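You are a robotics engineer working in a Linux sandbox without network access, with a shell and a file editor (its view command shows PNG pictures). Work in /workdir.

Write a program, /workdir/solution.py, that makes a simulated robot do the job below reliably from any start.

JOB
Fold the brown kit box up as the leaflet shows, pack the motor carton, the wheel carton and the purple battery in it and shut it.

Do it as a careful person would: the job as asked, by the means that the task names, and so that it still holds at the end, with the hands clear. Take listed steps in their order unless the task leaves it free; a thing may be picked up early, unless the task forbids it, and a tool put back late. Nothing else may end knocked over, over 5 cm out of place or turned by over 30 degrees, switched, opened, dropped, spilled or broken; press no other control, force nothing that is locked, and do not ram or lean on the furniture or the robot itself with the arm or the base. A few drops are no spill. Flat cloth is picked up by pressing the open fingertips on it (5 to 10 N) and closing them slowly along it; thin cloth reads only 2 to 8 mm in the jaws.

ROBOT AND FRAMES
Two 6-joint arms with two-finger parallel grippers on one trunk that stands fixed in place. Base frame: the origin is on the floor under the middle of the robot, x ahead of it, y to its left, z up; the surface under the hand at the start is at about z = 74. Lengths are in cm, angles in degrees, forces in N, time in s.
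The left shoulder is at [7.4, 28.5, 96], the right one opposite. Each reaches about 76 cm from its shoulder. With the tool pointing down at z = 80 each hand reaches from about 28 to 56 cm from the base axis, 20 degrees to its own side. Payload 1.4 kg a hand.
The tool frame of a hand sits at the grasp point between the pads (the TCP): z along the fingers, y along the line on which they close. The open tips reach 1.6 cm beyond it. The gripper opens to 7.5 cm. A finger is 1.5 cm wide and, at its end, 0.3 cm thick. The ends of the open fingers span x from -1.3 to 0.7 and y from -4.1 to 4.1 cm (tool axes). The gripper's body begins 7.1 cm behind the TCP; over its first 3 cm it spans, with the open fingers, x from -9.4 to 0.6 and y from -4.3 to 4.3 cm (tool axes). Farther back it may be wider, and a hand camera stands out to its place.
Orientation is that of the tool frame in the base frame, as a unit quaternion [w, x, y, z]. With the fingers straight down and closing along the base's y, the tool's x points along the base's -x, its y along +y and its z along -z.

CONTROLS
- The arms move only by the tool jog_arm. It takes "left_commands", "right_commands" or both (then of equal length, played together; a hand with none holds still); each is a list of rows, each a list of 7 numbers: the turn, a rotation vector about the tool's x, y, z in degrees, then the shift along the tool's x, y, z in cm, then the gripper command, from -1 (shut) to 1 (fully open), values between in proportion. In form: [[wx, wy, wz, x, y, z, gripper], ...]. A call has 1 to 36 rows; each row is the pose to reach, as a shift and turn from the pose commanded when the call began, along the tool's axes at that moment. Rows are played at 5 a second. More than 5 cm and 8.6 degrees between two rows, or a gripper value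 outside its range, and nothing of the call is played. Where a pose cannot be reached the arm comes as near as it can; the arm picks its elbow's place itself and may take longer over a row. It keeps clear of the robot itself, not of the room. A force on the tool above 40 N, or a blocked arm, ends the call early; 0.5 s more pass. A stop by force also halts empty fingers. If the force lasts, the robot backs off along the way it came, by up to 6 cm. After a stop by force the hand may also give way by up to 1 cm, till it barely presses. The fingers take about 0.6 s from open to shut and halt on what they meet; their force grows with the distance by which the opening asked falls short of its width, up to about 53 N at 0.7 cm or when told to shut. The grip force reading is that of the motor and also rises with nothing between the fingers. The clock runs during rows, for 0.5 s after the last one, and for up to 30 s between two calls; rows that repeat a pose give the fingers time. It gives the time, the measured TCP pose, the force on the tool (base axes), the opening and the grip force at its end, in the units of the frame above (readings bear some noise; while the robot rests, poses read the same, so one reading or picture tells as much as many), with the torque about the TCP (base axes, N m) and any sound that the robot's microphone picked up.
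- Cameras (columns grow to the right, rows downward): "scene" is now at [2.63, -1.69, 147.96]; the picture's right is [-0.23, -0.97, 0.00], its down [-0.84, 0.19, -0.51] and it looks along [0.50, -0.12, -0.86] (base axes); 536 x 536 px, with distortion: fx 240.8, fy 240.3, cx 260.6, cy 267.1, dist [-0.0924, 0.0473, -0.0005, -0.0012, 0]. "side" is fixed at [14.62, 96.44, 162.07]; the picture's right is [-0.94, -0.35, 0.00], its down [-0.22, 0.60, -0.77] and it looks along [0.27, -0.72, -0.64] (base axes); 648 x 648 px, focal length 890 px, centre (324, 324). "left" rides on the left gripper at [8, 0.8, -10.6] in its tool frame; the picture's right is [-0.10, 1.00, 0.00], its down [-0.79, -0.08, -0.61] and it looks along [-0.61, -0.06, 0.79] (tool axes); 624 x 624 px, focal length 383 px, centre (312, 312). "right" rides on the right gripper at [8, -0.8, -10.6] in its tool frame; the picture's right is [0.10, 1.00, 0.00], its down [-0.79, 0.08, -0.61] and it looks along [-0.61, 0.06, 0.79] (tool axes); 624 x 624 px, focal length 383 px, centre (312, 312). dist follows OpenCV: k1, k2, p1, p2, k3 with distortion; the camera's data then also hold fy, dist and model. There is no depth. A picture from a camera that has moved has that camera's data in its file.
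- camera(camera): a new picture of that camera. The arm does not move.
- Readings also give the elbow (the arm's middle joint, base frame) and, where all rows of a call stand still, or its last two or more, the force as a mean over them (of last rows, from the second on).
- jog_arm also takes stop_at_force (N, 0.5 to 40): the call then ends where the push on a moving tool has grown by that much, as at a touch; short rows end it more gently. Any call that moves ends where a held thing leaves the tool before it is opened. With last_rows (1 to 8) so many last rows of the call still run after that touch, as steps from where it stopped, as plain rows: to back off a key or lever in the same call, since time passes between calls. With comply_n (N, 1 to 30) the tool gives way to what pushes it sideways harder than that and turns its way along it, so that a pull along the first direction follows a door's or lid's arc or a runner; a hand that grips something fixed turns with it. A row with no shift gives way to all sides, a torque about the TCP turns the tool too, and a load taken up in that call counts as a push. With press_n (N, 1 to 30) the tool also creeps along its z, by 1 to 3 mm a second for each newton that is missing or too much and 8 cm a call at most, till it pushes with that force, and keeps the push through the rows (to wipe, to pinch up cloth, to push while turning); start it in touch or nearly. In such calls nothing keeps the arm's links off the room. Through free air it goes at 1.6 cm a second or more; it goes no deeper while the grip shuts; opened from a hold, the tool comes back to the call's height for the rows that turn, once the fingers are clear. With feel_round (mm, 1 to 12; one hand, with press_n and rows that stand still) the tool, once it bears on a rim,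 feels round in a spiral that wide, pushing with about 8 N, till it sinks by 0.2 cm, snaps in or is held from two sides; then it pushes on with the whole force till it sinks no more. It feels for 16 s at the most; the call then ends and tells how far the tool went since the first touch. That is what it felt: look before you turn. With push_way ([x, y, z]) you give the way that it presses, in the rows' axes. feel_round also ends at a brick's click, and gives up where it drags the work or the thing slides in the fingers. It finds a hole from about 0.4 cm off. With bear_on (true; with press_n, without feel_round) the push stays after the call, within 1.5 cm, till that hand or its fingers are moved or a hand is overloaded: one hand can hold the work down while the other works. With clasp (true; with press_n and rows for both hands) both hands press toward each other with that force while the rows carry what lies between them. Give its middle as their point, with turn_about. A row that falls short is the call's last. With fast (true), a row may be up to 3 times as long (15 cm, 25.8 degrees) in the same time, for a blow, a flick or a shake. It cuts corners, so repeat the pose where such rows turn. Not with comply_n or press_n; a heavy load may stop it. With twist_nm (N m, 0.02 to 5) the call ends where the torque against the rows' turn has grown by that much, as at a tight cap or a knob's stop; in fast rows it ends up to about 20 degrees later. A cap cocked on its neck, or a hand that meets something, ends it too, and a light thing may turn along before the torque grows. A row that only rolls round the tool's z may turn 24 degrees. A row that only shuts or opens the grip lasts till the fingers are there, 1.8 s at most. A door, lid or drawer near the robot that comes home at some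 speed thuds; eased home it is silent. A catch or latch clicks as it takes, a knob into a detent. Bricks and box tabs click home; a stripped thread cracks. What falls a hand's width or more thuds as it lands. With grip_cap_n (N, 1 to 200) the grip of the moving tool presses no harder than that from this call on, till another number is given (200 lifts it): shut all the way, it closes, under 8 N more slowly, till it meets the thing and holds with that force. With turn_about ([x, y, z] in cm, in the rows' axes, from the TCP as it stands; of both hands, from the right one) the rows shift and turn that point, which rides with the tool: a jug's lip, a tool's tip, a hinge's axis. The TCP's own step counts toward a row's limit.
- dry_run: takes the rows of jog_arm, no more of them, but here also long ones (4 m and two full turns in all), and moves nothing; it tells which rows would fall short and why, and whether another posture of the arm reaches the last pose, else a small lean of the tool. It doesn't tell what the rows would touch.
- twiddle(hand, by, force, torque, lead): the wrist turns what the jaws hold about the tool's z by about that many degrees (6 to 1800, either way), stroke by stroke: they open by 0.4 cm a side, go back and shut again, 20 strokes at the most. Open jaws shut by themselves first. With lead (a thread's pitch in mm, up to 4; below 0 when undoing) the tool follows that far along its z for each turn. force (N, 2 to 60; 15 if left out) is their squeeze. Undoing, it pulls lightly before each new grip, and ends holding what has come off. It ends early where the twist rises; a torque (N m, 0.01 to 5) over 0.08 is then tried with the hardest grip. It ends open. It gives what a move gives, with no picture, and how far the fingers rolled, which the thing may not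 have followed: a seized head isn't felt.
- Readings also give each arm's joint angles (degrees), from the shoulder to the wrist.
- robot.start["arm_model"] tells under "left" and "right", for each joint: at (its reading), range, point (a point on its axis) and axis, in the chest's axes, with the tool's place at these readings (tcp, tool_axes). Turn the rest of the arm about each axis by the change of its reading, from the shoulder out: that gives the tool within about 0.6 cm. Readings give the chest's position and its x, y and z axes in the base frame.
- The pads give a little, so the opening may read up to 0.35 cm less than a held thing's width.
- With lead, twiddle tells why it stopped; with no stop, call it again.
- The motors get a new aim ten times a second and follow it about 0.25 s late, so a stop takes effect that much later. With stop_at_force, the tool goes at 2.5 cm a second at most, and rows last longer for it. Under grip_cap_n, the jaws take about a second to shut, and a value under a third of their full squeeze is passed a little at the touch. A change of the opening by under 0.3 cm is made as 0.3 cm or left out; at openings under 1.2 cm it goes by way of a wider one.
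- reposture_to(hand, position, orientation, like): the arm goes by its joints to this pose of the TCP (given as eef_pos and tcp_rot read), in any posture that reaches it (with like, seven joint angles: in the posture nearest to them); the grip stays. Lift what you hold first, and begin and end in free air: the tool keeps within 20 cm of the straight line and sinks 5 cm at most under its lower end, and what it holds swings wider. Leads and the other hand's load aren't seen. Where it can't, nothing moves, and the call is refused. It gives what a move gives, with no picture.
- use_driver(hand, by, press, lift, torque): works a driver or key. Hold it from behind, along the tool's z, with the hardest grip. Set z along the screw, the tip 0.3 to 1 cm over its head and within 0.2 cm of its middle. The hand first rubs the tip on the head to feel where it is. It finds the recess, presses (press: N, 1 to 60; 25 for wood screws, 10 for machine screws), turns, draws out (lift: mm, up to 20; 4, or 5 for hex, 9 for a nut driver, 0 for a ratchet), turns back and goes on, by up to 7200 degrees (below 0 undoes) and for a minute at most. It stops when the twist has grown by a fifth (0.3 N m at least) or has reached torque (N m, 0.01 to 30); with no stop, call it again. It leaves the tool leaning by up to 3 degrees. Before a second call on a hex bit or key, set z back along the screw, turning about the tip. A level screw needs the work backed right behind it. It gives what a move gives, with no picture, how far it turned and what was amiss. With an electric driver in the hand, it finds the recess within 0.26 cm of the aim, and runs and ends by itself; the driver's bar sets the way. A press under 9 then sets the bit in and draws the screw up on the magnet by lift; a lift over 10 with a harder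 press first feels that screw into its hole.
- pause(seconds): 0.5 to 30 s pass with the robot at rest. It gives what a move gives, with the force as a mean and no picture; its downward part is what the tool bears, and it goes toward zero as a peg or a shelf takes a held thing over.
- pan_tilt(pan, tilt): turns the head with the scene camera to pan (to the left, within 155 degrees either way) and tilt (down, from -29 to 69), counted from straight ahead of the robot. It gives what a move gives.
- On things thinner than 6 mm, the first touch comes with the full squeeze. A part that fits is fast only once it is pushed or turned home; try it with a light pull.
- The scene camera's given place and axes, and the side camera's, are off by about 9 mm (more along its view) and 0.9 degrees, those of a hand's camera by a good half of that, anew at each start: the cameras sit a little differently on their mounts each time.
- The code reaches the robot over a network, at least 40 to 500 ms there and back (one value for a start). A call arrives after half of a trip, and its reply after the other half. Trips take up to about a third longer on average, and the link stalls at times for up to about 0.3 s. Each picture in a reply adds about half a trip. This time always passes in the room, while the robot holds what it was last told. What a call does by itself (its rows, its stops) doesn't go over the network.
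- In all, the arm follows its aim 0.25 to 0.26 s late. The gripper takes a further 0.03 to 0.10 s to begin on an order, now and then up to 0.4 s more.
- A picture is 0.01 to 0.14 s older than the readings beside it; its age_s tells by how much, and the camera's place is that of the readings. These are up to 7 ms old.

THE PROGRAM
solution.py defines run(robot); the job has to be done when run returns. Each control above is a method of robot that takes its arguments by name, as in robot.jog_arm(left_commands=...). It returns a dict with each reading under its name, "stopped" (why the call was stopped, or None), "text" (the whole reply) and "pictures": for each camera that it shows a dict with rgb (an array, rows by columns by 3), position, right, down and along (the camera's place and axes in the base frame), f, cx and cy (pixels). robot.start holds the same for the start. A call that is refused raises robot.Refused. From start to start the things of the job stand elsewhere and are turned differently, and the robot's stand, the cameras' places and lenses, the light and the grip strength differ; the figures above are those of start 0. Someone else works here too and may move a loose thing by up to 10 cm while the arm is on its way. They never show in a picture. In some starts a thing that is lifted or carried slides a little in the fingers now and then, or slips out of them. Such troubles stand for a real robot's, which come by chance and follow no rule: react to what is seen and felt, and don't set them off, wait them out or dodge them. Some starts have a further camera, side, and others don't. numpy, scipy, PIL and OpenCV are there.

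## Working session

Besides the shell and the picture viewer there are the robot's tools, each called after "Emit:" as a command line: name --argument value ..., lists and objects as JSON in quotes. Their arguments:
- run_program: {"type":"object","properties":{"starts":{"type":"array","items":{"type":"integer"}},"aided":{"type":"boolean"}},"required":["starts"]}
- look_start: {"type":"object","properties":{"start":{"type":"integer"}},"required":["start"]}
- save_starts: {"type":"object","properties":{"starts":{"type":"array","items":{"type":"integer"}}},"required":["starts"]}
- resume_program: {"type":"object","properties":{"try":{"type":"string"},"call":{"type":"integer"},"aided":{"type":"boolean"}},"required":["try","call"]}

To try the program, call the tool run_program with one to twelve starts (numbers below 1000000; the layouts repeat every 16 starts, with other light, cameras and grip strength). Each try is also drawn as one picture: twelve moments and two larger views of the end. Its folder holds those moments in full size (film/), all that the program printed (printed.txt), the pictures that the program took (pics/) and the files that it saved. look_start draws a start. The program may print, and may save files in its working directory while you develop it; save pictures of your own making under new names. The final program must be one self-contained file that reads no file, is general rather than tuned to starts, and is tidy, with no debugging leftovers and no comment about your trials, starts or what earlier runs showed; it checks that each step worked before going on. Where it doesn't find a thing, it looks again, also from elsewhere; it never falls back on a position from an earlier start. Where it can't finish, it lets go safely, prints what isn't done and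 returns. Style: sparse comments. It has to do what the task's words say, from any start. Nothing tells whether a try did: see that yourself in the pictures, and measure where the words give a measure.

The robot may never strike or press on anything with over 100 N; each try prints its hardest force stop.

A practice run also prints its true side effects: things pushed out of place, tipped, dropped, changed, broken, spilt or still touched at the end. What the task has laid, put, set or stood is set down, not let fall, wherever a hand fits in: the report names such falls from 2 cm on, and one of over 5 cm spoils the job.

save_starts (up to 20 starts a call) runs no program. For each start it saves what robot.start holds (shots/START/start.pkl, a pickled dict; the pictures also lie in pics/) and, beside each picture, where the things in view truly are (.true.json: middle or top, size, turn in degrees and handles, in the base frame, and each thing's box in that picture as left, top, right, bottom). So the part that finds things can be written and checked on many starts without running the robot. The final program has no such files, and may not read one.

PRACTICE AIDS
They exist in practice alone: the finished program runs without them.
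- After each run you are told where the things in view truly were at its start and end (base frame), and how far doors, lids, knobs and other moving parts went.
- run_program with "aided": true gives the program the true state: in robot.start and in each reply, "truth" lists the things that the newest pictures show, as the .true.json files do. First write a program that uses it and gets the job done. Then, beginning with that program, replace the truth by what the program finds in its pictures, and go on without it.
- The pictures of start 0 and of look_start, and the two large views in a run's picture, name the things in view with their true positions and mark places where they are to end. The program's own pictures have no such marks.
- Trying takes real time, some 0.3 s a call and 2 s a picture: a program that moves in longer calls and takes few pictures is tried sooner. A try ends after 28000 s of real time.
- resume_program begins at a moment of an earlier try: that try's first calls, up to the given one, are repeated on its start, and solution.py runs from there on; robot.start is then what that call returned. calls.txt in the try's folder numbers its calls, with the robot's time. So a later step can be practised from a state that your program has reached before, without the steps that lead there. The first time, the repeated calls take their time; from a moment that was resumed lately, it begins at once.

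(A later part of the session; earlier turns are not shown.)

```bash
cd /workdir && cat dev/kin.py dev/model.py dev/see.py dev/sight.py
```

```text
import itertools
import math
import re

import cv2
import numpy as np
from scipy.fft import fft2, ifft2
from scipy.optimize import least_squares
from scipy.spatial.transform import Rotation as Rot

X, Y, Z = np.eye(3)
DOWN = np.diag([-1.0, 1.0, -1.0])
HANDS = ('left', 'right')
SIDE = {'left': 1.0, 'right': -1.0}
LIMITS = np.array([[-148, 173], [-88, 118], [2, 175], [-88, 88], [2, 178], [-118, 118]], float)
V = lambda *a: np.array(a, float)


def quat_R(q):
    return Rot.from_quat([q[1], q[2], q[3], q[0]]).as_matrix()


def R_quat(R):
    q = Rot.from_matrix(R).as_quat()
    return [float(v) for v in (q[3], q[0], q[1], q[2])]


def unit(v):
    v = np.asarray(v, float)
    return v / np.linalg.norm(v)


def rot(axis, deg):
    return cv2.Rodrigues(unit(axis) * math.radians(deg))[0]


def rotvec(R):
    return np.degrees(Rot.from_matrix(R).as_rotvec())


TOOL0 = np.array([[0, 0, 1.0], [0, 1, 0], [-1, 0, 0]])


def fk(h, q, links=False):
    s = SIDE[h]
    R1 = rot(Z, -s * q[0])
    sh = V(6, 30 * s, 96) + R1 @ V(2, 0, 0)
    el = sh + R1 @ rot(Y, q[1]) @ V(0, 0, 26.4)
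    R3 = R1 @ rot(Y, q[1] + q[2] - 90)
    j4 = el + R3 @ V(24.5, 0, 6)
    R4 = R3 @ rot(Y, q[3])
    w = j4 + R4 @ V(7.4, 0, 0)
    R = R4 @ rot(Z, s * (q[4] - 90)) @ rot(X, -s * q[5]) @ TOOL0
    p = w + R @ V(4.4, 0, 16.63)
    return (p, R, (sh, el, j4, w, R4)) if links else (p, R)


def ik(h, p, R):
    s = SIDE[h]
    w = p - R @ V(4.4, 0, 16.63) - V(6, 30 * s, 96)
    yaw = math.degrees(math.atan2(w[1], w[0]))
    Rl = rot(Z, -yaw) @ R
    z = Rl[:, 2]
    side = math.degrees(math.asin(np.clip(z[1], -1, 1)))
    pitch = math.atan2(-z[2], z[0])
    r = math.hypot(w[0], w[1]) - 2 - 7.4 * math.cos(pitch)
    u = w[2] + 7.4 * math.sin(pitch)
    a, b, d = 26.4, math.hypot(24.5, 6), math.hypot(r, u)
    if d > a + b - 0.05 or d < 5:
        return None
    q2 = 90 - math.degrees(math.atan2(u, r) + math.acos((a * a + d * d - b * b) / (2 * a * d)))
    q3 = 180 - math.degrees(math.acos((a * a + b * b - d * d) / (2 * a * b))) + math.degrees(math.atan2(6, 24.5))
    pitch = math.degrees(pitch)
    M = (rot(Y, pitch) @ rot(Z, side)).T @ Rl @ TOOL0.T
    roll = math.degrees(math.atan2(M[2, 1], M[1, 1]))
    return V(-s * yaw, q2, q3, pitch + 90 - q2 - q3, 90 + s * side, -s * roll)


def margin(h, p, R):
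    q = ik(h, p, R)
    return -99.0 if q is None else float(min((q - LIMITS[:, 0]).min(), (LIMITS[:, 1] - q).min()))


def jacobian(h, q):
    p, R = fk(h, q)
    J = np.zeros((6, 6))
    for j in range(6):
        p2, R2 = fk(h, q + 0.01 * np.eye(6)[j])
        J[:3, j] = (p2 - p) / 0.01
        J[3:, j] = rotvec(R2 @ R.T) / 0.01
    return J


def turned(vector):
    return cv2.Rodrigues(np.radians(np.asarray(vector, float)))[0]


def tool(z, x):
    """The tool's axes with the fingers along z and the camera's side towards x."""
    z = unit(z)
    x = unit(np.asarray(x, float) - z * (z @ x))
    return np.column_stack([x, np.cross(z, x), z])

# The kit box in its own frame: u across, v towards the lid, w up, from the middle of the floor's underside.
CARD = 0.3


def _panels():
    both = lambda half: half + [(-u, v) for u, v in half[::-1]]
    P = {
        'floor': (None, None, both([(9.15, -8.65), (9.15, 8.62)])),
        'front wall': ('floor', (0, -8.65, 0, -1), both([(9.22, -13.45), (9.22, -8.65)])),
        'wall top': ('front wall', (0, -13.45, 0, -1), both([(8.85, -14.15), (8.85, -13.45)])),
        'inner wall': ('wall top', (0, -14.15, 0, -1), both([(3.2, -18.6), (3.4, -19.0), (6.6, -19.0), (6.8, -18.6), (8.6, -18.6), (8.8, -14.15)])),
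        'back wall': ('floor', (0, 8.62, 0, 1), both([(9.15, 8.62), (9.15, 13.5)])),
        'lid': ('back wall', (0, 13.5, 0, 1), both([(8.7, 13.5), (8.7, 29.75)])),
        'lid flap': ('lid', (0, 29.75, 0, 1), both([(8.2, 29.75), (7.0, 33.7)])),
    }
    for name, s in (('left', -1), ('right', 1)):
        m = lambda pts: [(s * u, v) for u, v in pts][::s]
        P[name + ' side'] = ('floor', (s * 9.15, 0, s, 0), m([(9.15, -8.3), (13.95, -8.3), (13.95, 8.33), (9.15, 8.33)]))
        P[name + ' front ear'] = (name + ' side', (0, -8.3, 0, -1), m([(9.4, -14.2), (12.7, -14.2), (13.7, -12.3), (13.7, -8.3), (9.4, -8.3)]))
        P[name + ' back ear'] = (name + ' side', (0, 8.33, 0, 1), m([(9.4, 8.33), (13.7, 8.33), (13.7, 12.0), (12.7, 13.8), (9.4, 13.8)]))
        P[name + ' lid wing'] = ('lid', (s * 8.7, 0, s, 0), m([(8.7, 14.1), (9.8, 14.5), (11.4, 16.15), (12.65, 18.4), (12.65, 27.5), (8.7, 29.0)]))
    return {n: (p, h, np.array(q, float)) for n, (p, h, q) in P.items()}


PANELS = _panels()
NAMES = list(PANELS)
SLOTS = [np.array([(s * 3.15, -8.25), (s * 3.15, -7.72), (s * 6.85, -7.72), (s * 6.85, -8.25)][::s]) for s in (-1, 1)]


def frames(angles):
    """For each panel the turn and shift that take it from the flat blank to its place."""
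    F = {'floor': (np.eye(3), np.zeros(3))}
    for n, (parent, hinge, _) in PANELS.items():
        if parent:
            R, t = F[parent]
            at = V(hinge[0], hinge[1], CARD / 2)
            H = rot(np.cross(V(*hinge[2:], 0), Z), angles.get(n, 0.0))
            F[n] = R @ H, t + R @ (at - H @ at)
    return F


def _sites(step=1.3):
    """Short pieces of the cut edges and creases: panel, middle, half length as a vector, and the child for a crease."""
    out = []
    for k, (n, (parent, hinge, poly)) in enumerate(PANELS.items()):
        for ring in [poly] + (SLOTS if n == 'floor' else []):
            for a, b in zip(ring, np.roll(ring, -1, 0)):
                length = np.linalg.norm(b - a)
                count = max(1, round(length / step))
                for i in range(count if length > 0.8 else 0):
                    mid = a + (b - a) * (i + 0.5) / count
                    on = [c for c, (p, h, _) in PANELS.items() if n in (c, p) and h and abs((mid - h[:2]) @ h[2:]) < 0.01]
                    if n not in on:
                        out.append((k, *mid, CARD / 2, *((b - a) / count / 2), 0, NAMES.index(on[0]) if on else -1))
    out = np.array(out)
    return out[:, 0].astype(int), out[:, 1:4], out[:, 4:7], out[:, 7].astype(int)


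SITE_PANEL, SITE_AT, SITE_HALF, SITE_CHILD = _sites()


def inside(poly, q):
    a, b = poly[:, None], np.roll(poly, -1, 0)[:, None]
    with np.errstate(divide='ignore', invalid='ignore'):
        cross = ((a[..., 1] > q[:, 1]) != (b[..., 1] > q[:, 1])) & (
            q[:, 0] < a[..., 0] + (q[:, 1] - a[..., 1]) * (b[..., 0] - a[..., 0]) / (b[..., 1] - a[..., 1]))
    return cross.sum(0) % 2 == 1


def hidden(F, eye, P, slack=0.5):
    """Which of the points P some panel hides from the eye."""
    out = np.zeros(len(P), bool)
    far = np.linalg.norm(P - eye, axis=1)
    for n, (R, t) in F.items():
        e, q = (eye - t) @ R, (P - t) @ R
        with np.errstate(divide='ignore', invalid='ignore'):
            s = (CARD / 2 - e[2]) / (q[:, 2] - e[2])
        cut = (s > 0) & ((1 - s) * far > slack) & (abs(q[:, 2] - CARD / 2) > 0.2)
        if cut.any():
            out[cut] |= inside(PANELS[n][2], e[:2] + (q[cut, :2] - e[:2]) * s[cut, None])
    return out

class View:
    """A picture with its camera; R holds the camera's right, down and along as columns."""
    def __init__(s, pic):
        s.rgb = pic['rgb']
        s.p, s.R = np.array(pic['position'], float), np.array([pic['right'], pic['down'], pic['along']], float).T
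        s.K = np.array([[pic['f'], 0, pic['cx']], [0, pic.get('fy', pic['f']), pic['cy']], [0, 0, 1]], float)
        if 'dist' in pic:
            s.rgb = cv2.undistort(s.rgb, s.K, np.array(pic['dist'], float))
        c = cv2.GaussianBlur(s.rgb.astype(np.float32), (0, 0), 0.6)
        s.grey = np.log(c[..., :2].mean(2) + 10)
        s.free = np.ones(s.grey.shape, np.uint8)

    def project(s, P, pose=None):
        p, R = pose or (s.p, s.R)
        q = (P - p) @ R
        return q[..., :2] / np.maximum(q[..., 2:], 1e-3) * s.K.diagonal()[:2] + s.K[:2, 2]

    def ground(s, uv, z):
        d = np.concatenate([(uv - s.K[:2, 2]) / s.K.diagonal()[:2], np.ones_like(uv[..., :1])], -1) @ s.R.T
        return s.p + d * (z - s.p[2]) / d[..., 2:]

    def sample(s, image, uv):
        flat = uv.reshape(len(uv), -1, 2).astype(np.float32)
        return cv2.remap(image, flat, None, cv2.INTER_LINEAR, borderMode=cv2.BORDER_CONSTANT).reshape(uv.shape[:-1])


def placed(angles):
    F = frames(angles)
    R = np.array([F[n][0] for n in NAMES])[SITE_PANEL]
    t = np.array([F[n][1] for n in NAMES])[SITE_PANEL]
    return F, R, np.einsum('nij,nj->ni', R, SITE_AT) + t


class Edges:
    """How well the picture shows each piece of edge, at offsets across its expected place."""
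    def __init__(s, view, pose, angles, reach, which=None):
        eye = pose[0]
        F, R, P = placed(angles)
        half, up = np.einsum('nij,nj->ni', R, SITE_HALF), R[:, :, 2]
        out = np.cross(half, up)
        out /= np.linalg.norm(out, axis=1, keepdims=True)
        look = eye - P
        face = np.sign((look * up).sum(1))
        crease = SITE_CHILD >= 0
        bend = np.array([angles.get(n, 0.0) for n in NAMES])[SITE_CHILD] * crease
        shows = ~crease & ((look * out).sum(1) > 0)
        s.lift = np.where(shows, 0, face * CARD / 2)[:, None] * up
        s.lift -= (crease * face * CARD / 2 * np.tan(np.radians(np.clip(bend, 0, 100)) / 2))[:, None] * out
        P = P + s.lift
        uv = view.project(P, pose)
        along = (view.project(P + half, pose) - view.project(P - half, pose)) / 2
        length = np.linalg.norm(along, axis=1)
        normal = along[:, ::-1] * [-1, 1] / (length[:, None] + 1e-6)
        across = lambda d: abs(((view.project(P + d, pose) - uv) * normal).sum(1))
        width = np.where(crease, across(0.3 * out), shows * across(CARD / 2 * up))
        ok = (((P - eye) @ pose[1][:, 2]) > 4) & (length > 1.5) & (view.sample(view.free, uv) > 0)
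        ok &= ~crease | (abs((look * up).sum(1)) > 0.15 * np.linalg.norm(look, axis=1))
        if which is not None:
            ok &= which
        ok[ok] = ~hidden(F, eye, P[ok])
        s.view, s.ids = view, np.flatnonzero(ok)
        s.uv, s.normal, s.lift = uv[ok], normal[ok], s.lift[ok]
        s.offsets = np.arange(-reach, reach + 0.1, 0.5)
        if not ok.any():
            s.odds = np.zeros((0, len(s.offsets)))
            return
        pad = 16
        steps = np.arange(-reach - pad / 2, reach + pad / 2 + 0.1, 0.5)
        grid = (s.uv[:, None, None] + steps[:, None, None] * s.normal[:, None, None]
                + np.linspace(-0.85, 0.85, 9)[:, None] * along[ok][:, None, None])
        grey, seen = view.sample(view.grey, grid).mean(2), view.sample(view.free, grid).min(2) > 0
        rows, mid = np.arange(len(grey))[:, None], np.arange(len(s.offsets)) + pad
        at = lambda k: grey[rows, mid + k]
        flank = np.clip(np.round(2 * width[ok] + 3), 4, pad).astype(int)[:, None]
        core = np.clip(np.round(width[ok]), 1, 4).astype(int)[:, None]
        line = np.minimum(at(flank), at(-flank)) - (at(core) + at(0) + at(-core)) / 3
        step = abs(at(2) + at(3) - at(-2) - at(-3) - 0.3 * (at(8) - at(-8))) / 2
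        flat = (crease & (bend < 20))[ok, None]
        sure = (shows & (width > 0.6))[ok, None]
        strength = np.where(flat, line / 0.018, np.where(sure, np.maximum(line / 0.05, np.minimum(step / 0.04, 0.8)),
                                                         np.maximum(line / 0.05, step / 0.025)))
        strength = np.maximum(strength, 0)
        odds = 0.05 + strength ** 2 / (1 + strength ** 2) * (1 + 0.15 * np.minimum(strength, 6))
        valid = seen[rows, mid] & seen[rows, mid + flank] & seen[rows, mid - flank]
        s.odds = np.where(valid, odds, 0.2)

    def shift(s, pose, P):
        return ((s.view.project(P[s.ids] + s.lift, pose) - s.uv) * s.normal).sum(1)

    def match(s, shift, sigma):
        """The likely offset of each piece near the given one, and its weight."""
        near = np.exp(-0.5 * ((s.offsets - shift[:, None]) / sigma) ** 2)
        w = near * s.odds ** 2
        total = w.sum(1) + 1e-9
        level = total / (near.sum(1) + 1e-9)
        return (w * s.offsets).sum(1) / total, level / (level + 0.1)

    def score(s, shift):
        k = np.clip(np.round((shift - s.offsets[0]) * 2), 0, len(s.offsets) - 1).astype(int)
        return np.log(s.odds[np.arange(len(k)), k] / 0.2)


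def refine(views, state, x0, spread, sigmas=(6, 4, 3, 2, 1.5, 1), which=None):
    """Fits x to the edges in the views; state(x) gives each camera's pose in the box's frame, and the angles."""
    x = np.array(x0, float)
    for sigma in sigmas:
        poses, angles = state(x)
        edges = [Edges(v, p, angles, np.ceil(3 * sigma + 2), which) for v, p in zip(views, poses)]

        def shifts(x):
            poses, angles = state(x)
            P = placed(angles)[2]
            return [e.shift(p, P) for e, p in zip(edges, poses)]
        zero = np.concatenate(shifts(x))
        J = np.array([np.concatenate(shifts(x + 0.01 * d)) - zero for d in np.eye(len(x))]).T / 0.01
        cuts, dx = np.cumsum([len(e.ids) for e in edges])[:-1], np.zeros(len(x))
        for _ in range(8):
            now = np.split(J @ dx, cuts)
            aim, w = map(np.concatenate, zip(*[e.match(d, sigma) for e, d in zip(edges, now)]))
            w = w / (1.0 + 0.3 * sigma ** 2)
            info = J.T @ (J * w[:, None])
            new = np.linalg.solve(info + np.diag(spread ** -2.0), J.T @ (w * aim) + (x0 - x) / spread ** 2)
            dx += 1.5 * (new - dx)
        x += dx
    scores = [e.score(d) for e, d in zip(edges, np.split(J @ dx, cuts))]
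    return x, info, edges, scores


def cardish(view):
    """Leaves out of the view what is not coloured like card or wood."""
    c = cv2.GaussianBlur(view.rgb.astype(np.float32), (0, 0), 1.5)
    warm = (c[..., 0] - c[..., 2]) / (c[..., 0] + 8)
    other = cv2.morphologyEx((warm < 0.3).astype(np.uint8), cv2.MORPH_OPEN, np.ones((7, 7)))
    view.free = 1 - cv2.dilate(other, np.ones((7, 7)))
    return view


def search(view, middle, reach, yaws, scale, count=4):
    """The likeliest places (x, y, yaw) of the flat blank within reach of middle."""
    n = cv2.getOptimalDFTSize(int(2 * (reach + 36) * scale))
    axis = (np.arange(n) - n // 2) / scale
    P = np.stack([*np.meshgrid(middle[0] + axis, middle[1] + axis), np.full((n, n), middle[2] + CARD)], -1)
    uv = view.project(P)
    seen = cv2.erode(view.sample(view.free, uv) * ((P - view.p) @ view.R[:, 2] > 3), np.ones((5, 5)))
    g = cv2.GaussianBlur(view.sample(cv2.GaussianBlur(view.grey, (0, 0), 0.1 + scale / 4), uv), (0, 0), 0.3 * scale)
    xx, yy, xy = (cv2.Sobel(g, -1, *d, ksize=3) for d in ((2, 0), (0, 2), (1, 1)))
    lines = (xx - yy + 2j * xy) * (xx + yy > 0) * seen
    lines /= abs(lines) + 4 * np.median(abs(lines[lines != 0])) if lines.any() else 1
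    spectrum = fft2(lines.astype(np.complex64))
    at = np.concatenate([SITE_AT + t * SITE_HALF for t in (-0.75, -0.25, 0.25, 0.75)]) @ [1, 1j, 0]
    way = np.tile(SITE_HALF @ [1, 1j, 0], 4)
    near = abs(axis) <= reach
    found = []
    for yaw in yaws:
        turn = np.exp(1j * np.radians(yaw))
        q, pattern = at * turn * scale, np.zeros((n, n), np.complex64)
        np.add.at(pattern, (np.round(q.imag).astype(int), np.round(q.real).astype(int)), -(way * turn) ** 2 / abs(way))
        fit = ifft2(spectrum * fft2(pattern).conj()).real[near][:, near]
        i, j = np.unravel_index(fit.argmax(), fit.shape)
        found.append((fit[i, j], middle[0] + axis[near][j], middle[1] + axis[near][i], yaw))
    best = []
    for _, *x in sorted(found, reverse=True):
        if all((abs(np.subtract(x, b)) > (2, 2, 3)).any() for b in best):
            best.append(np.array(x))
    return best[:count]


PARKED = {h: Aim((27, 42 * SIDE[h], 98), DOWN, OPEN) for h in HANDS}


class Box:
    """Where the box is believed to stand, and how far each panel is folded."""
    def __init__(s, x, y, yaw):
        s.angles = {n: 0.0 for n in NAMES[1:]}
        s.move(x, y, yaw)

    def move(s, x, y, yaw):
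        s.place = V(x, y, yaw)
        s.o, s.R = V(x, y, TABLE), rot(Z, yaw)

    def folded(s, angles):
        other = Box(*s.place)
        other.angles = {**s.angles, **angles}
        return other

    def at(s, *uvw):
        return s.o + s.R @ np.ravel(uvw)

    def local(s, p):
        return (p - s.o) @ s.R

    def aim(s, p, R, gap=0.0, F=(0, 0, 0), at=TIP):
        return Aim(s.at(p), s.R @ R, gap, s.R @ F, at)


def fit_blank(view, guesses, spread, sigmas):
    """The camera's pose over the flat blank: score, pose, and the information on shifts and turns about a point ahead of it."""
    best = None
    ahead = view.R[:, 2] * 15
    for x, y, yaw in guesses:
        B = rot(Z, yaw)
        pivot, arm, R = B.T @ (view.p + ahead - (x, y, TABLE)), -B.T @ ahead, B.T @ view.R
        state = lambda d: ([(pivot + d[:3] + turned(d[3:]) @ arm, turned(d[3:]) @ R)], {})
        d, info, _, (score,) = refine([view], state, np.zeros(6), spread, sigmas)
        if best is None or score.sum() > best[0].sum():
            best = score, state(d)[0][0], info
    return best if len(best[0]) > 50 and best[0].mean() > 0.85 else None


def find_blank(body):
    for pan, tilt in ((None, None), (10, 55), (-10, 62), (25, 62)):
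        if pan is not None:
            body.call('pan_tilt', pan=pan, tilt=tilt)
        view = body.view('scene')
        guesses = search(view, V(42, 8, TABLE), 26, np.arange(-180, 180, 2), 3)
        fit = fit_blank(view, guesses, V(3, 3, 1, 0.7, 0.7, 3), (2, 1.5, 1, 1))
        if fit:
            p, R = fit[1]
            yaw = rotvec(view.R @ R.T)[2]
            aside = rot(Z, yaw) @ (p - R[:, 2] * p[2] / R[2, 2])
            return Box(*(view.ground(view.K[:2, 2], TABLE) - aside)[:2], yaw)
    raise Trouble('the flat box was not found')


def fingertips(views):
    """The ends of the open fingers in the picture and on the tool; they are dark in every view."""
    red = np.max([cv2.GaussianBlur(v.rgb[..., 0].astype(np.float32), (0, 0), 0.5) for v in views], 0)
    ends, found = np.array([(0.5, s * (OPEN / 2 + 0.15), 1.55) for s in (-1, 1)]), []
    for corner in views[0].project(ends, views[0].eye).astype(int) - 40:
        w = cv2.resize(red[corner[1]:corner[1] + 90, corner[0]:corner[0] + 80], None, fx=4, fy=4, interpolation=cv2.INTER_CUBIC)
        dark = w < (np.percentile(w[200:], 5) + np.median(w[:200])) / 2
        labels = cv2.connectedComponents(cv2.morphologyEx(dark.astype(np.uint8), cv2.MORPH_OPEN, np.ones((9, 9))))[1]
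        ys, xs = np.nonzero(labels == np.bincount(labels[-1], minlength=2)[1:].argmax() + 1)
        if not len(ys):
            raise Trouble('a fingertip does not show in its camera')
        found.append(corner + V(xs[ys < ys.min() + 16].mean() + 0.5, ys.min()) / 4 - 0.5)
    return np.array(found), ends


def survey_poses(arm, box, count):
    """Poses over the blank that differ widely in their joints, the first looking straight down."""
    poses = []
    for v, out, across, roll in itertools.product((-6, 8), (0.1, 0.5, 0.9), (-0.5, 0, 0.5), (-90, -45, 0, 45, 90)):
        target = box.at(0, v, 0)
        radial = unit(target - (6, 30 * SIDE[arm.name], TABLE))
        R = tool(radial * out + np.cross(Z, radial) * across - Z, rot(Z, roll) @ -radial)
        aim = Aim(target - R[:, 2] * 11 / math.sqrt(-R[2, 2]) - R[:, 0] * 2, R, OPEN)
        parts = aim.p + np.array([(8, 0, -12), (-9, 0, -12), (0, 0, -20)]) @ R.T
        if arm.room(aim) > 10 and parts[:, 0].min() > 24 and parts[:, 2].min() > TABLE + 10 and parts[:, 0].max() < box.o[0] + 14:
            poses.append((aim, arm.joints(aim), (R @ V(-0.3, 0, 0.95))[2]))
    if len(poses) < count:
        raise Trouble(f'the box is out of the {arm.name} hand\'s reach')
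    chosen = [min(poses, key=lambda p: p[2])]
    while len(chosen) < count:
        chosen.append(max(poses, key=lambda p: min(np.linalg.norm((p[1] - c[1]) * (2, 2, 2, 1, 1, 0.6)) for c in chosen)))
    return [c[0] for c in chosen]


def adjust(body, box, rough, sightings, tips):
    """Fits the joints' errors, the cameras' mounts and the blank's place to all that was seen."""
    def misses(x):
        B, out = rot(Z, x[2]), [(x[:3] - rough) / body.doubt]
        for h, errors in zip(HANDS, x[3:].reshape(2, 12)):
            out.append(errors / np.repeat([3.5, 0.5, 0.5], [6, 3, 3]))
            for view, (p, R), weight in sightings[h]:
                P, C = view.arm.camera(view.q, view.eye, errors[:6], errors[6:])
                P, C = B.T @ (P - (*x[:2], TABLE)), B.T @ C
                out.append(weight @ np.r_[P + 15 * C[:, 2] - p - 15 * R[:, 2], rotvec(C @ R.T)])
            if h in tips:
                view, pixels, ends = tips[h]
                out.append((view.project(ends, (view.eye[0] + errors[6:9], turned(errors[9:]) @ view.eye[1])) - pixels).ravel())
        return np.concatenate(out)
    x = np.concatenate([box.place] + [np.r_[a.offset, a.mount] for a in body.arm.values()])
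    x = least_squares(misses, x, loss='soft_l1', f_scale=2.0, x_scale='jac', max_nfev=30).x
    box.move(*x[:3])
    for arm, errors in zip(body.arm.values(), x[3:].reshape(2, 12)):
        arm.offset, arm.mount = errors[:6], errors[6:]
        arm.aim = Aim(*fk(arm.name, arm.sent - arm.way * arm.slack + arm.sag + arm.offset), arm.aim.gap, at=np.zeros(3)).on(TIP)
    return misses(x)


def calibrate(body, box):
    rough, sightings, tips = box.place, {h: [] for h in HANDS}, {}
    for h, arm in body.arm.items():
        views = []
        for aim in survey_poses(arm, box, 10):
            body.swing(**{h: aim})
            view = body.view(h)
            views.append(view)
            fit = fit_blank(view, [box.place], V(1, 1, 1, 2, 2, 2), (6, 4, 3, 2, 1.5, 1)) if sightings[h] else None
            fit = fit or fit_blank(view, search(view, box.o, 7, box.place[2] + np.arange(-12, 13, 1.5), 4), V(3, 3, 3, 6, 6, 3), (10, 8, 6, 4, 3, 2, 1.5, 1, 1))
            if fit:
                noise = np.linalg.inv(fit[2] + 1e-3 * np.eye(6)) + np.diag(np.repeat([0.12, 0.3], 3) ** 2)
                sightings[h].append((view, fit[1], np.linalg.cholesky(np.linalg.inv(noise)).T))
                if len(sightings[h]) >= 6:
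                    tips[h] = (view, *fingertips(views))
                m = adjust(body, box, rough, sightings, tips)
                print(h, len(fit[0]), round(fit[0].mean(), 2), 'rms', np.sqrt((m ** 2).mean()).round(2), arm.offset.round(1), arm.mount.round(2), box.place.round(2))  #DEV
            else: print(h, 'missed')  #DEV
            if h in tips:
                break
        else:
            raise Trouble(f'the {h} camera did not make out the flat box')
        body.swing(**{h: PARKED[h]})
```

```bash
cd /workdir && cat dev/mock.py dev/coll.py dev/lib.py show.sh; cat dev/e43.py; cat dev/e38.py; grep -n "def press_side" -A32 runs/083_start11/solution.py; cat tmp/w1.py
```

```text
import sys, json, glob, os, runpy, pickle
sys.path.insert(0,'/workdir/dev')
from kin import *
import coll
class Mock:
    body=None
    class Refused(Exception): pass
    def __init__(s, n):
        s.start=pickle.load(open(f'/workdir/shots/{n}/start.pkl','rb'))
        T={}
        for f in glob.glob(f'/workdir/shots/{n}/pics/*.true.json'):
            for t in json.load(open(f))['things']: T[t['name']]=t
        if len(sys.argv)>4: T['brown kit box']['centre'][:2]=map(float,sys.argv[2:4]); T['brown kit box']['yaw']=float(sys.argv[4])
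        s.start['truth']=list(T.values()); s.trace=[]; s.near={}
        s.cur=dict(s.start,text='clock: 0'); s.P={h:(np.array(s.start[h+'_eef_pos']),quat_R(s.start[h+'_tcp_rot'])) for h in HANDS}
    def resume(s, body, T):
        s.cur['truth']=list(T.values())
        for h,a in body.arm.items(): s.P[h]=fk(h,a.sent); s.put(h,*fk(h,a.q))
    def put(s,h,p,R): s.cur[h+'_eef_pos']=list(p); s.cur[h+'_tcp_rot']=R_quat(R)
    def reposture_to(s,hand,position,orientation):
        s.P[hand]=np.array(position),quat_R(orientation); s.put(hand,*s.P[hand]); return dict(s.cur)
    def jog_arm(s, left_commands=None, right_commands=None, **kw):
        part=sys._getframe(3).f_locals['part']; hands=sys._getframe(3).f_locals['hands']; body=sys._getframe(3).f_locals['s']
        f=sys._getframe(3); 
        while f.f_code.co_name in ('play','go','swing','<lambda>','push','land','leave'): f=f.f_back
        for row in part:
            Q={h:(row[hands.index(h)][0],row[hands.index(h)][2]) if h in hands else (body.arm[h].sent,body.arm[h].aim) for h in HANDS}
            A={h:ik(h,Q[h][1].tcp,Q[h][1].R) for h in HANDS}; g={h:Q[h][1].gap for h in HANDS}
            v=[coll.apart(A['left'],A['right'],*g.values()),coll.apart(Q['left'][0],Q['right'][0],*g.values()),min(min(coll.plate(h,A[h],g[h]),coll.plate(h,Q[h][0],g[h])) for h in HANDS),min(coll.floor(h,A[h],g[h]) for h in HANDS),min(body.arm[h].room(Q[h][1]) for h in HANDS),0]
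            k=f"""{f.f_code.co_name}:{f.f_lineno}:{f.f_locals.get("side",f.f_locals.get("name",""))}"""; s.near[k]=np.minimum(s.near.get(k,99),v)
        off=np.max([abs(r[0]-body.arm[h].joints(r[2])) for row in part for h,r in zip(hands,row)],0); s.near[k][5]=min(s.near[k][5],-max(np.linalg.norm(rotvec(fk(h,r[0])[1].T@fk(h,body.arm[h].joints(r[2]))[1])) for h,r in zip(hands,part[-1])))
        if os.environ.get('OFF') and off.max()>9: print(sys._getframe(1).f_globals['D'].calls+1,k,off.round(0),np.max([np.linalg.norm(fk(h,r[0])[0]-fk(h,body.arm[h].joints(r[2]))[0]) for row in part for h,r in zip(hands,row)]).round(1))
        for row in part: s.trace.append({h:(dict(vars(row[hands.index(h)][2])) if h in hands else dict(vars(body.arm[h].aim))) for h in HANDS})
        for h,rows in (('left',left_commands),('right',right_commands)):
            if rows is None: continue
            assert 1<=len(rows)<=36
            p0,R0=s.P[h]; pp,Rp=p0,R0
            for row in rows:
                R=R0@turned(row[:3]); p=p0+R0@row[3:6]
                k=3 if kw.get('fast') else 1
                assert np.linalg.norm(p-pp)<=5*k and np.linalg.norm(rotvec(R.T@Rp))<=8.6*k, ('row too long',np.linalg.norm(p-pp),np.linalg.norm(rotvec(R.T@Rp)))
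                pp,Rp=p,R
            s.P[h]=(p,R); s.put(h,*fk(h,body.arm[h].joints(part[-1][hands.index(h)][2]))); s.cur[h+'_finger_gap']=(rows[-1][6]+1)*3.75 or (6.0 if kw.get('grip_cap_n',200)<30 else 0)
        s.cur['clock']+=len(part)*0.2+0.7
        return dict(s.cur)
    def camera(s,camera): return dict(pictures={camera:s.start['pictures'].get(camera,s.start['pictures']['scene'])},truth=s.cur['truth'])
    def pause(s,seconds): return s.cur
    def pan_tilt(s,**k): return s.cur
if __name__=='__main__':
    os.chdir('/workdir/tmp')
    m=Mock(int(sys.argv[1])); runpy.run_path(os.environ.get('SOL','/workdir/solution.py'))['run'](m); pickle.dump(m.trace,open('trace.pkl','wb'))
    bad=[l for l in open('out.txt') if 'FAILED' in l or 'cannot' in l]
    print(bad or 'mock ok', round(m.cur['clock']))
    for k,v in m.near.items():
        if (v<(2,1.5,1,0.5,4,-15)).any(): print('  near',k,'arms/sent/plate/table/joint/endlag',v.round(1))
import numpy as np
from kin import *
_S=[('t',(0,0,0.5),1.0,1),('t',(-1.5,0,-3),1.8,1),('t',(-6,0,-6),2,1),('t',(-1,0,-6),2,1),('t',(-4.4,0,-9),4.5,0),('t',(-4.4,0,-13),3.5,0),('t',(8,0,-11),3,0),('t',(3,0,-11),2,0),('t',(7,0,-14),2,0),
   ('4',(7.4,0,0),3.7,0),('4',(7.4,0,5.5),4.0,0),('4',(0,2,0),4.1,0),('4',(0,-2,0),4.1,0),('4',(3.5,0,4),3.7,0),('f',(-6,0,0),3,0),('f',(-12,0,0),3,0),('f',(-18,0,0),3,0),('f',(-24.5,0,-6),4.5,0)]
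_S=[(k,c,r,sg*f) for k,c,r,f in _S for sg in ((1,-1) if f else (1,))]
RAD=np.array([s[2] for s in _S])
def balls(h,q,gap):
    p,R,(sh,el,j4,w,R4)=fk(h,q,True); R3=R4@rot(Y,-q[3])
    return np.array([p+R@(V(*c)+Y*f*gap/2) if k=='t' else j4+R4@V(*c) if k=='4' else j4+R3@V(*c) for k,c,_,f in _S])
def apart(ql,qr,gl,gr):
    a,b=balls('left',ql,gl),balls('right',qr,gr)
    return (np.linalg.norm(a[:,None]-b[None],axis=2)-RAD[:,None]-RAD[None]).min()
def plate(h,q,gap):
    a=balls(h,q,gap)[:-2]; d=np.maximum(np.maximum(a-(16,45,89.3),V(-20,-45,83)-a),0)
    return (np.linalg.norm(d,axis=1)-RAD[:-2]).min()
def floor(h,q,gap):
    return (balls(h,q,gap)[4:,2]-RAD[4:]).min()-74
import sys,pickle,json,glob,os,time
for _f in ('kin','model','see','body','sight'): exec(open(f'/workdir/dev/{_f}.py').read())
np.set_printoptions(suppress=True,linewidth=200,precision=2)
def draw(view,pose,angles,scores=None,edges=None,k=1):
    im=cv2.resize(view.rgb[...,::-1],None,fx=k,fy=k,interpolation=cv2.INTER_CUBIC).copy()
    e=Edges(view,pose,angles,2); sc=e.score(np.zeros(len(e.ids)))
    for p,s in zip(e.uv,sc): cv2.circle(im,(int((p[0]+.5)*k*8-4),int((p[1]+.5)*k*8-4)),10,(0,255,0) if s>0.3 else (0,0,255) if s<-0.3 else (0,255,255),-1,cv2.LINE_AA,3)
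    return im
def grid(ims,cols,sz=None,out='/workdir/tmp/a.png'):
    ims=[cv2.resize(i,(sz,sz),interpolation=cv2.INTER_AREA) if sz else i for i in ims]
    while len(ims)%cols: ims.append(ims[0]*0)
    cv2.imwrite(out,np.vstack([np.hstack(ims[i:i+cols]) for i in range(0,len(ims),cols)]))
def start(n): return pickle.load(open(f'/workdir/shots/{n}/start.pkl','rb'))
def truth(n):
    return {t['name'].replace('brown kit box ',''):t for f in glob.glob(f'/workdir/shots/{n}/pics/*.true.json') for t in json.load(open(f))['things']}
def truebox(T): t=T['brown kit box']; return Box(*t['centre'][:2],t['yaw'])
#!/bin/bash
# show.sh [cols] [size]: output and pictures of the newest run
R=${RUN:-$(ls -d runs/* | tail -1)}; echo $R; cat $R/out.txt 2>/dev/null | cut -c1-260; tail -5 $R/printed.txt | cut -c1-300
F=$(ls $R/pics/*.png | grep -v /000_); [ -n "$F" ] && python3 dev/mont.py tmp/a.png ${1:-4} ${2:-480} $F
def exp(body, box):
    P.update(pics=1)
    attempt(body, box, roll_front); look(body, box)
def exp(body, box):
    true_box(box); P.update(pics=1)
    for k in range(3):
        if box.angles['right side'] > 12: break
        attempt(body, box, start_far_side); look(body, box, right_side=13)
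    attempt(body, box, raise_side, 'right'); look(body, box, right_side=50)
    home(body, box, 'right')
    start_near_side(body, box); home(body, box, 'right')
    overfold_far_side(body, box); look(body, box, left_side=35, right_side=80)
    attempt(body, box, raise_side, 'left', 150); look(body, box, left_side=80)
1091:def press_side(body, box, side, top, most):
1092-    hand = WORKER[side]; s = SIDE[hand]
1093-    c = Crease(box, side + ' side', 2 * s, 4.8)
1094-    R = tool(V(0.14 if s > 0 else 0.3, -s * 0.3, -1), s * Y)
1095-    def aim(a, F):
1096-        slope = max(90 - a, -75)
1097-        return box.aim(c.at(a, 3.2), R, 0, c.way(180 - slope) * F, V(0, 0, 1.6)).shifted(-0.5 * (box.R @ c.way(a + 90)))
1098-    hold = holder(box, OTHER[hand], -4 * s, -6 * s, 38, 0)
1099-    first = box.angles[side + ' side']
1100-    beside = aim(first, 0).shifted(1.5 * box.R @ c.n)
1101-    land(body, hand, [beside.shifted(2 * Z), beside], hold)
1102-    push(body, hand, [aim(a, F) for a, F in ((first, 1), (90, 2), (105, 4), (120, 6), (130, 8), (130, 8))], hold, step=0.7); state(body, box, 'p', hand)
1103-    for a in range(140, top + 1, 10):
1104-        push(body, hand, [aim(a, np.interp(a, (130, 170), (8, most)))] * 3, hold, step=0.7); state(body, box, 'p', hand)
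1105-    body.go(**{hand: [aim(a, 0) for a in (top - 10, 130, 110, 90)]})
1106-    leave(body)
1107-
1108-def exp(body, box):
1109-    for side in HANDS:
1110-        home(body, box)
1111-        attempt(body, box, press_side, side, 170, 18); look(body, box)
1112-
1113-SAVED=b'eJy9WnlcU8cTD4dYL8SjXihGi1ahWkBqvffJIShUJXgXhYCBJIYkhqQI1jYepdZGRQ2H1gMV8adyqSDUqhuDFESQGxSFBhQQRcTireAvyTtIQoJB/PT9AS/7Zmdnvt/ZmZ2XCI0jImxJymuTeILImMoLDBIr71g0fz56x6YG0sR0I5EJx98/iMYXi4awBYHckMnefhwebXKggMVnUHk8aohY1NebR/PjsIP4PIEfX7xPLOqhlBSLerLXoiL7xG6kX8SOBr7iX8UU8QQ3AzeTX8T03qIea/khXJpiiqH/NPFv29GnRiKDWeKFCxcueC+/lH/cSHyx72+ONsfJD966P2uBw5OrIpdtKwUjsvJOjEs5AfePbbl74NgTcNp+QvX4oDa46vLe30/kF0GxfJqoRyBHwOaL6b3ofRVW0E1VbRgi1zqpSXDtRVs19GiebFpqkwcjZDUnNs6/AxyoyVscq3Pgpttw/LKLheBzaoalbNBtgGoNYlH91nWidfOBssWjLknB+oazFyNtW0DAdVFZ4ctHoJe5ecylrdVgZlvKl6zpdWD5nS0NYbz7qFajIGpAJzpLzvV7XOWRBtbmWTYMzrgEEft+D57suwHe3ry91f+PGCgb0zPYCMaDJlK/rYF5qahOYxY1IEi8WjxBt140FJqBxn+o479Sr25t98+N+X2UWSkgJcvob6KywF3bcYPufVMEpq13n74toxrSHRlTn1XcBLLQipZ5zENKlsI68VqXFbqs/IB10pNfc14UQMkaZ3N29T2YPrCM454jgeFhbEY+qAS520TjKrOLYOy/J+HOg/n6WqcLO83xD2C39+vYxC11dYD06m3Pl/NLQGxb1PYX9iXQ5/6qlLfB+SD6DmeL71/ZoKjSvFrIrQCf2LoPYBceZrUjp/IcEPrtiPS6UQAsc9JkV2cUw3Ry7K1vvqwB9Bph4XHvbOjlb7jm5u+5+lqnL7MfwE4mNX242OIoEA5ymr/p8FXIfXzr318c/4LkQ9UXrN7mAPtGm6lrD5TKMU0y3X8s67/GbsPoWgeXs4D0yO7wYHMpkFWsqVhidhTIzHhbHIJyQYztoGVG9Ueh1/dk6byh+d3Frotxx3363c8bE84Bu0zR2xeGNdB156WjEy7eBNyDtH8i7xWDXCf3l6FzS0G4aNHS+PcxH4vdRzA7SL020IdqrQxkln1Ii28MkGSkUXyXF4Ii6dv6N04NYIPD9qrdZ2Sw4N1u34ZHZ8GG/YYJX3mf/1S7Wo+co5/9yOLLIibrECDVRvQJzCiHiYzH0SPEdSA8IKTZOboI0u2yBl6zygWJi/3drfzLuoq/Lrv1iI7Tcm1mi1rvNDomA9KpE5ETv7sFXEMM4yZtzwXCodZLy3lnIP1UwbVTB3OhV0T195bkq13N6N3YWQrrPisZvrrwyjVIijd8zR1YAL1q57nWbbgDZPU79taOuQlyHeoN73sUgdhzBfH3B0m6yn03spKe3Bt+9qLcKwIIe43Y6WVeBFy/H/F3kigTCGO84phPTwJ6W/DhRoEUxMp61Y88fPU/zAz62T+t7R71jMtNEPMornp7SQX02p2YueWnMpjuvtUvd1QNsMm6/6frV1dA7Png66F7crqbd7tQ7+vk2lwP9RMkrc8GpBmX14zkpcDE0+d8bO/WgneT00tjtzRD+q4aTmv6DeC1eu2aZ2Ozu10Vlj79yefPrxv0iA6FddkmpY8iFuYDks+IivWThYB7iH6m9/JkwH1Zt/pmRDG4NWATc784FXIrz1pJ5yV0P2+ZjCkh5TzQ1zq/IaesLsitq7P4apYTBJYJB71D5xRC2aXKqOwlGSB67hFP2+ZMmF71rMT1+oVuW3f6x+wZ/xQ/0tM6y+UNwhmUf4Aw4RVDerkUstddDzwY2gTIT++4JFTlQRIyuCCrdBGMDU8gHYmQdp9Zv8eGzuQnelpHbjRdte7vJCD8aWtI3IPbMHH84A0vohoB2a92Z8uEHPhDYvjDJeuLoKT0aG+Esq37zO41antZqa91Tm4S8/ovKgBpm7D3UHo9ZC9fNHZc2RMQvmNAy/jWQhjd47tVZ/pcgxSvMOTG5RIMO5rIYL0OExVK7fdNnB0zazxiEt/Pxv6KO8Ljz93ZGj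EfcXUZFzRrhwdSXDV1YMAKD4Tav9K0KclTgrY8AVSu2AUxQ+0WGQfRdDZrijVGnEp2rzAYj0xc2NxyYbg7YrXNsX6UzBWxTjYOPGlMQaIevFl5fJIHkp8acM2uAV8jWN6EdjlhElCeiV0p5fIb1RKOyIjKCFR2ygZcLaqNUHOHhbwP9UsPXoCMDKMtpIEpiNWrVF7jT0sQpQoDiraZbkZhyrmukYLnv/mmxcCjnw9LKZY9AWyzLWmNSSlw+Y2okE1nHgMrv23PfSmbZ22OrG3a+boc3l+5ttWuphy+E0rTyxZdgJlb7zpH7noM22Gm9xSZBPlRWVSevOem1zl+hnpkhojD5KuLDOZ14glJx6XUbkjVxhk+dYryugfwKQf2K67XyqASCEQ9eIwAuvKtA70HM8iARKKb6OZq5Xc2LwYGNcGHEwbHnbFtBVUeG15/UdwGPRy55kmXeiOnc+JmRQ5oAu681zdMX7ah28Bctz7W0hnFg2kycHQqd3+rYzU8Xv3uwTKL06DVKOJy9FkIUnlRReWR5+DjC7mPhraVoMVmrG59Pn3OpxheTAX15d4nvpz6L3jt98Y8jvYQxBxObnw/4AFomE/OcjGtA0Nmm9sMdKhF7ZuoW9/TE99OsMg+CcaUzdm9sCUNTkwt9Iz9Jh+MelvX/+jIPSDTgy7Lo26Ev+6VHvN3OI7qs/kU3b6efQ3lpsHfHikyQKqW7gKHS+Dkd7detRXWgmn2B6jSCw+h/RP7IY058lNZmMPIWWnd7mu62O27LsvbQb4ohT9WxQ8fhdRDcumMAYG8o2DJYp890W3NoCA7YJnzpr9A7CXT2XMrsz/VyVXPjlVy2+f45/ZHgPB98ejZXpUgltHo0H9LCbSJsjjrRCoGdPNrg8RR14GXcQa5JifjY0+uH8ks+dTCyoqwJEB6QHcYJMkE6QXzQyX/SoBs5p0jASk5UNiAfPt0/GaQXpMUwW7+61P30x/ALp1x4HTayiwofDMmnvSiDE428Yk6eVkGwq+eXF1achf6rKk8m0aPA15uS2Zmrrr+qU79eloXnkJeMiUzFZCq1m0dlHABFv3PtpUTeg9saKYczJ1RA+1NSre9TC2AsSZzW5wzMj7VmV7PXWF5fl3SFHIJ5P2zLup9XxmMLdy+/teUYiB7dqn5qz+kQMLqmd6vPAKmb3r+dE3S2U99Yu8Eu/1ybbG7bZcm194CJMPg2T+bVQDyTre52W/jICm/5Ufy0Ejok/hgsWncKRjbt8fIzd9JPnU/1Al2CuvC+6eJ3+9IgyNCRoY3/1ILY0utTo+qLwWyAxvmvzG7Cnx2iYJzv0oArvmtEay96d0913WxU6c0WWfe9KkHpCujx94oLwDpqwYesR6VBySm8cnPm5OBj4VZ1dRhSeD+q123Hlpn/ofZWGGd5dWaac9vl0Ohw2d383rImU0tWUGp/x8Qigtyj5VcAaQRk/pcWU0H6cHrQjMt//xY6z7yPUI477HnBMtzkPTFaOOt0ypgomcV+H3xY+C6E6nOdbgH6dJ371YNlELXvKyFjJOpH8vsR2IXW5EgXjigGAgz1s6uXlQEXO+Q7WbLcoDN5j+3ILIyEJ16O+aIVyZMTLXb12hX0lXsupGNFdYJnz29FkkPg8KDOdmxyeXQK+1pQGjPEsA1X2YXHVwGclf8iGwcXgJIDa17pvQJ+FTvr/TArlTxZth0Wcrh2qOQdLncitz/HEgPR/ILs6/ClNRJobaSGhA903Gc2cvr0MvcYso3P3X5vXU3sFO0NOHZk8YhTimQNFY6bP2TfDj5tXWlU1Y1EPL3lPYaHg+jo7gHJp25AbgBV88/jMffAdCY0xVHZd3dsbPP/fWhzsjg1iviQ6EI0ivr3rCWy4uR2QbeQzdOoyAhF8uk0S7LER8jy30Vj4CyUWIicpUuyKjy3rO5x8uZcztdYLERveGd0BkpDs7ZFRCHIKOnexa/PLMYiR8w58b+BRTE0lN6KMFzOfKtRREM3Yst4CpXyfQ0lP9ZZKD88pHpoXURvHWIkBR8TX3jgFinXz682XqIpE3x4unn5cr+iblC+1SigcqLmp49aUUxzDmdW+2zrAnOKywpsmH8CfqfWFdkuLEJSl97pazfWAxeXay2smP/CCqa8hxby47BoN/fWN08nQatJ2fPXFH+RAk401sJjQVKKZPWqdUkHZdSEatLU9V7JYHIyJezQdl2mlDZASwa+rVtb38eh80nB1NZLLELPlP0meIzmc+Rt9dCfKw3g82m8TBJYrSXL9VvneagEYuxVlWb/CPZn6Vo1sFtpVEHRL0UXxeTgxhrafIOnjIdHTRVDqIW0eSdpoukL6ain/KJci30QR+0M8QeKBYIZrAD5As8y1VceaLeytYQX2FJmL/iEvVHR1WXMMMmmK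KP2teAr7DFsScqixSjq8sbUC6L6kfrpIFVknDbGUHJGIuoZh2RAaerM4UU/eJ3R9LzKEnbE2BR+Zt1n3/2EP0z9hniz3WFm2r6kXspb/xZQWK3zSKDJcqo6efL4wSzyesYcrywoEK/9dd8IjLxo7H5PJriS2QXxFnJ/gEXZOx+7IYiUoJPExkHMUIxKTt35ZgLYovd4HDTREYh1GA5Mc0YMcZ8BosvdpPHpj+Hw/eWx6t3KKqDgsai/GYfOlUg6hvI4XN4ZD8qj89hK0xmJsqTicYwM1k+ptTgii0u+SYXM4fyWmk0jXkOlxmGP+qF+4O9FqExU+QyLpKlKGvMVPknNxLzAj6Rgst7rkR1CkQmDLYyVgnDBqshScYei4wUu1IdzS9IGs62W/g1ipwLYo1BiBqGIyhHJZhOo7E6oqI23I6KE2a4ZCqumFKn3Fkqaw7AnSNujNQW1wOVKThpplwBj8uiyXcln0/jhbQbqPmg3UTkNm4iEWQoTSomDsKtN8YYBG/VTVwm/JCJJqjbAlF/X5aARubKkQoi8xU/WVHZDR2eqe8HLWjGoWpV98OXOL3TsBvQor4fJEsl+u8HDAuBWj4nYB2mGXSESDvAzuhqLpKRxM7Ad3FPOpW9VlFaVovVRcdobniq4sc1P8glRT34Ah5b/t+YuoGh/LEJEZ0uYFtotUvi4I1EKaHJEy7jBw5fQztBJ2GIEZsTrFqlgugCvjeHS2OjMzF62/UKVAuSCoFD1fFol1Encu5wzcTmScYN1ukm4R3A/dXu5twgzLv2rBmGRQnqJlE/9XBTs8QSzI/U4mm7mMr2wkCH73D2PYdjeVGmlFHfhGZKS/3lNqIjNCrznmI5DA5mLaYXFu32mvBcupuw1QU0pXs8+sUincas19za4KkmzMwG5bbFjgvMh/gMLQi0n20I34eo+04IaIn5gUSuxUJNhzu6Q7jdHUJpO0i4UqU7ePh26o7qAU7hUJOWbawiwmzGdc3DLIRtHVb/V9WlZ3q49EJTKbhHbEksVpmvDFUMZ77uxCWNwx5Bk7mWECWkVCK0DvPHHndMW4TOxYmcKsQZ7TxCQYcIhVoitAVz2/Y8dqMRodi5tVNKVc7UhO8aiahdQiVGO/jdeYwSaQd2FqO4UrsOga9/jHY4dRNujVJ3S1Ou3bkFaGF0keDgtwOrQiohNQAPP7xO60o7VxUEejSqkPokcbACDhUMFoiwQ0IjkfLGY0GNkoq1EJ1ioNGoqNQYbWFNyKnXmVk4G3PqNCjuUHpn4mENNEU7Lb1nMTw+UJPm4EjMOa+xz7GaRPRhetQk1VZN10lERUQlKPAyMJbY6XhQaGcbD3TYwTsVtolyqz0r471k50WGaHlViNYoM4SIOscOEow4JzyX6OSYEHXuyvGKoBacwqZp59gB59iJ2PoaHBPN/Ic5Vr4SIMgd0AEJFVbxGqIS5HgN6UYew8GcShxacaUNaoWpM1Y1XwToOjxpiLW75obgm3K4BmGqWcwNtxXRlNKVxfSK65WYsjnaEcC7bH0Q6FibtSKgpTgvwPOFPZGh8S2rmsdxqan4u4AP5HHQIY8DLXkcqw6ILeaYRh7HX/h0ikAfNEdT/Vk0frv7aqPt3nqwMPPtcCaXFmu26M54uE/BfZ0hxBD5QLuMe7ESQ1AgEEz+Pwhvs1Q='
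1114-HAS_SIDE=True
exec(open('/workdir/dev/lib.py').read()); exec(open('/workdir/dev/job.py').read())
sys.path.insert(0,'/workdir/dev'); import coll
def grip(box,side,beta,a,tau,lid=0):
    b=box.folded({'back wall':beta,'lid':lid}); c=Crease(b,side+' lid wing',25.8,3.95); d=frames(b.angles)['lid'][0]@Y
    return box.aim(c.o+c.way(a)*2.3,tool(-(d*cos(tau)+c.way(a)*sin(tau)),-c.way(a)),0,(0,0,0),V(.6,0,1.6))
for x,y in ((38,9),(44,12)):
  for yaw in (0,15,30,45):
    box=Box(x,y,yaw); out=f'{x},{y} yaw {yaw:2}'
    for side in ('left','right'):
      out+=' || '+side
      for beta in (52,70,88):
        ok=[]
        for a in range(0,171,5):
            g=grip(box,side,beta,a,15); m=margin('left',g.tcp,g.R)
            if m>5 and coll.plate('left',ik('left',g.tcp,g.R),0)>1: ok.append(a)
        out+=f' b{beta}:'+(f'{ok[0]}-{ok[-1]}'+('*' if len(ok)!=(ok[-1]-ok[0])//5+1 else '') if ok else 'none')
    print(out)
```

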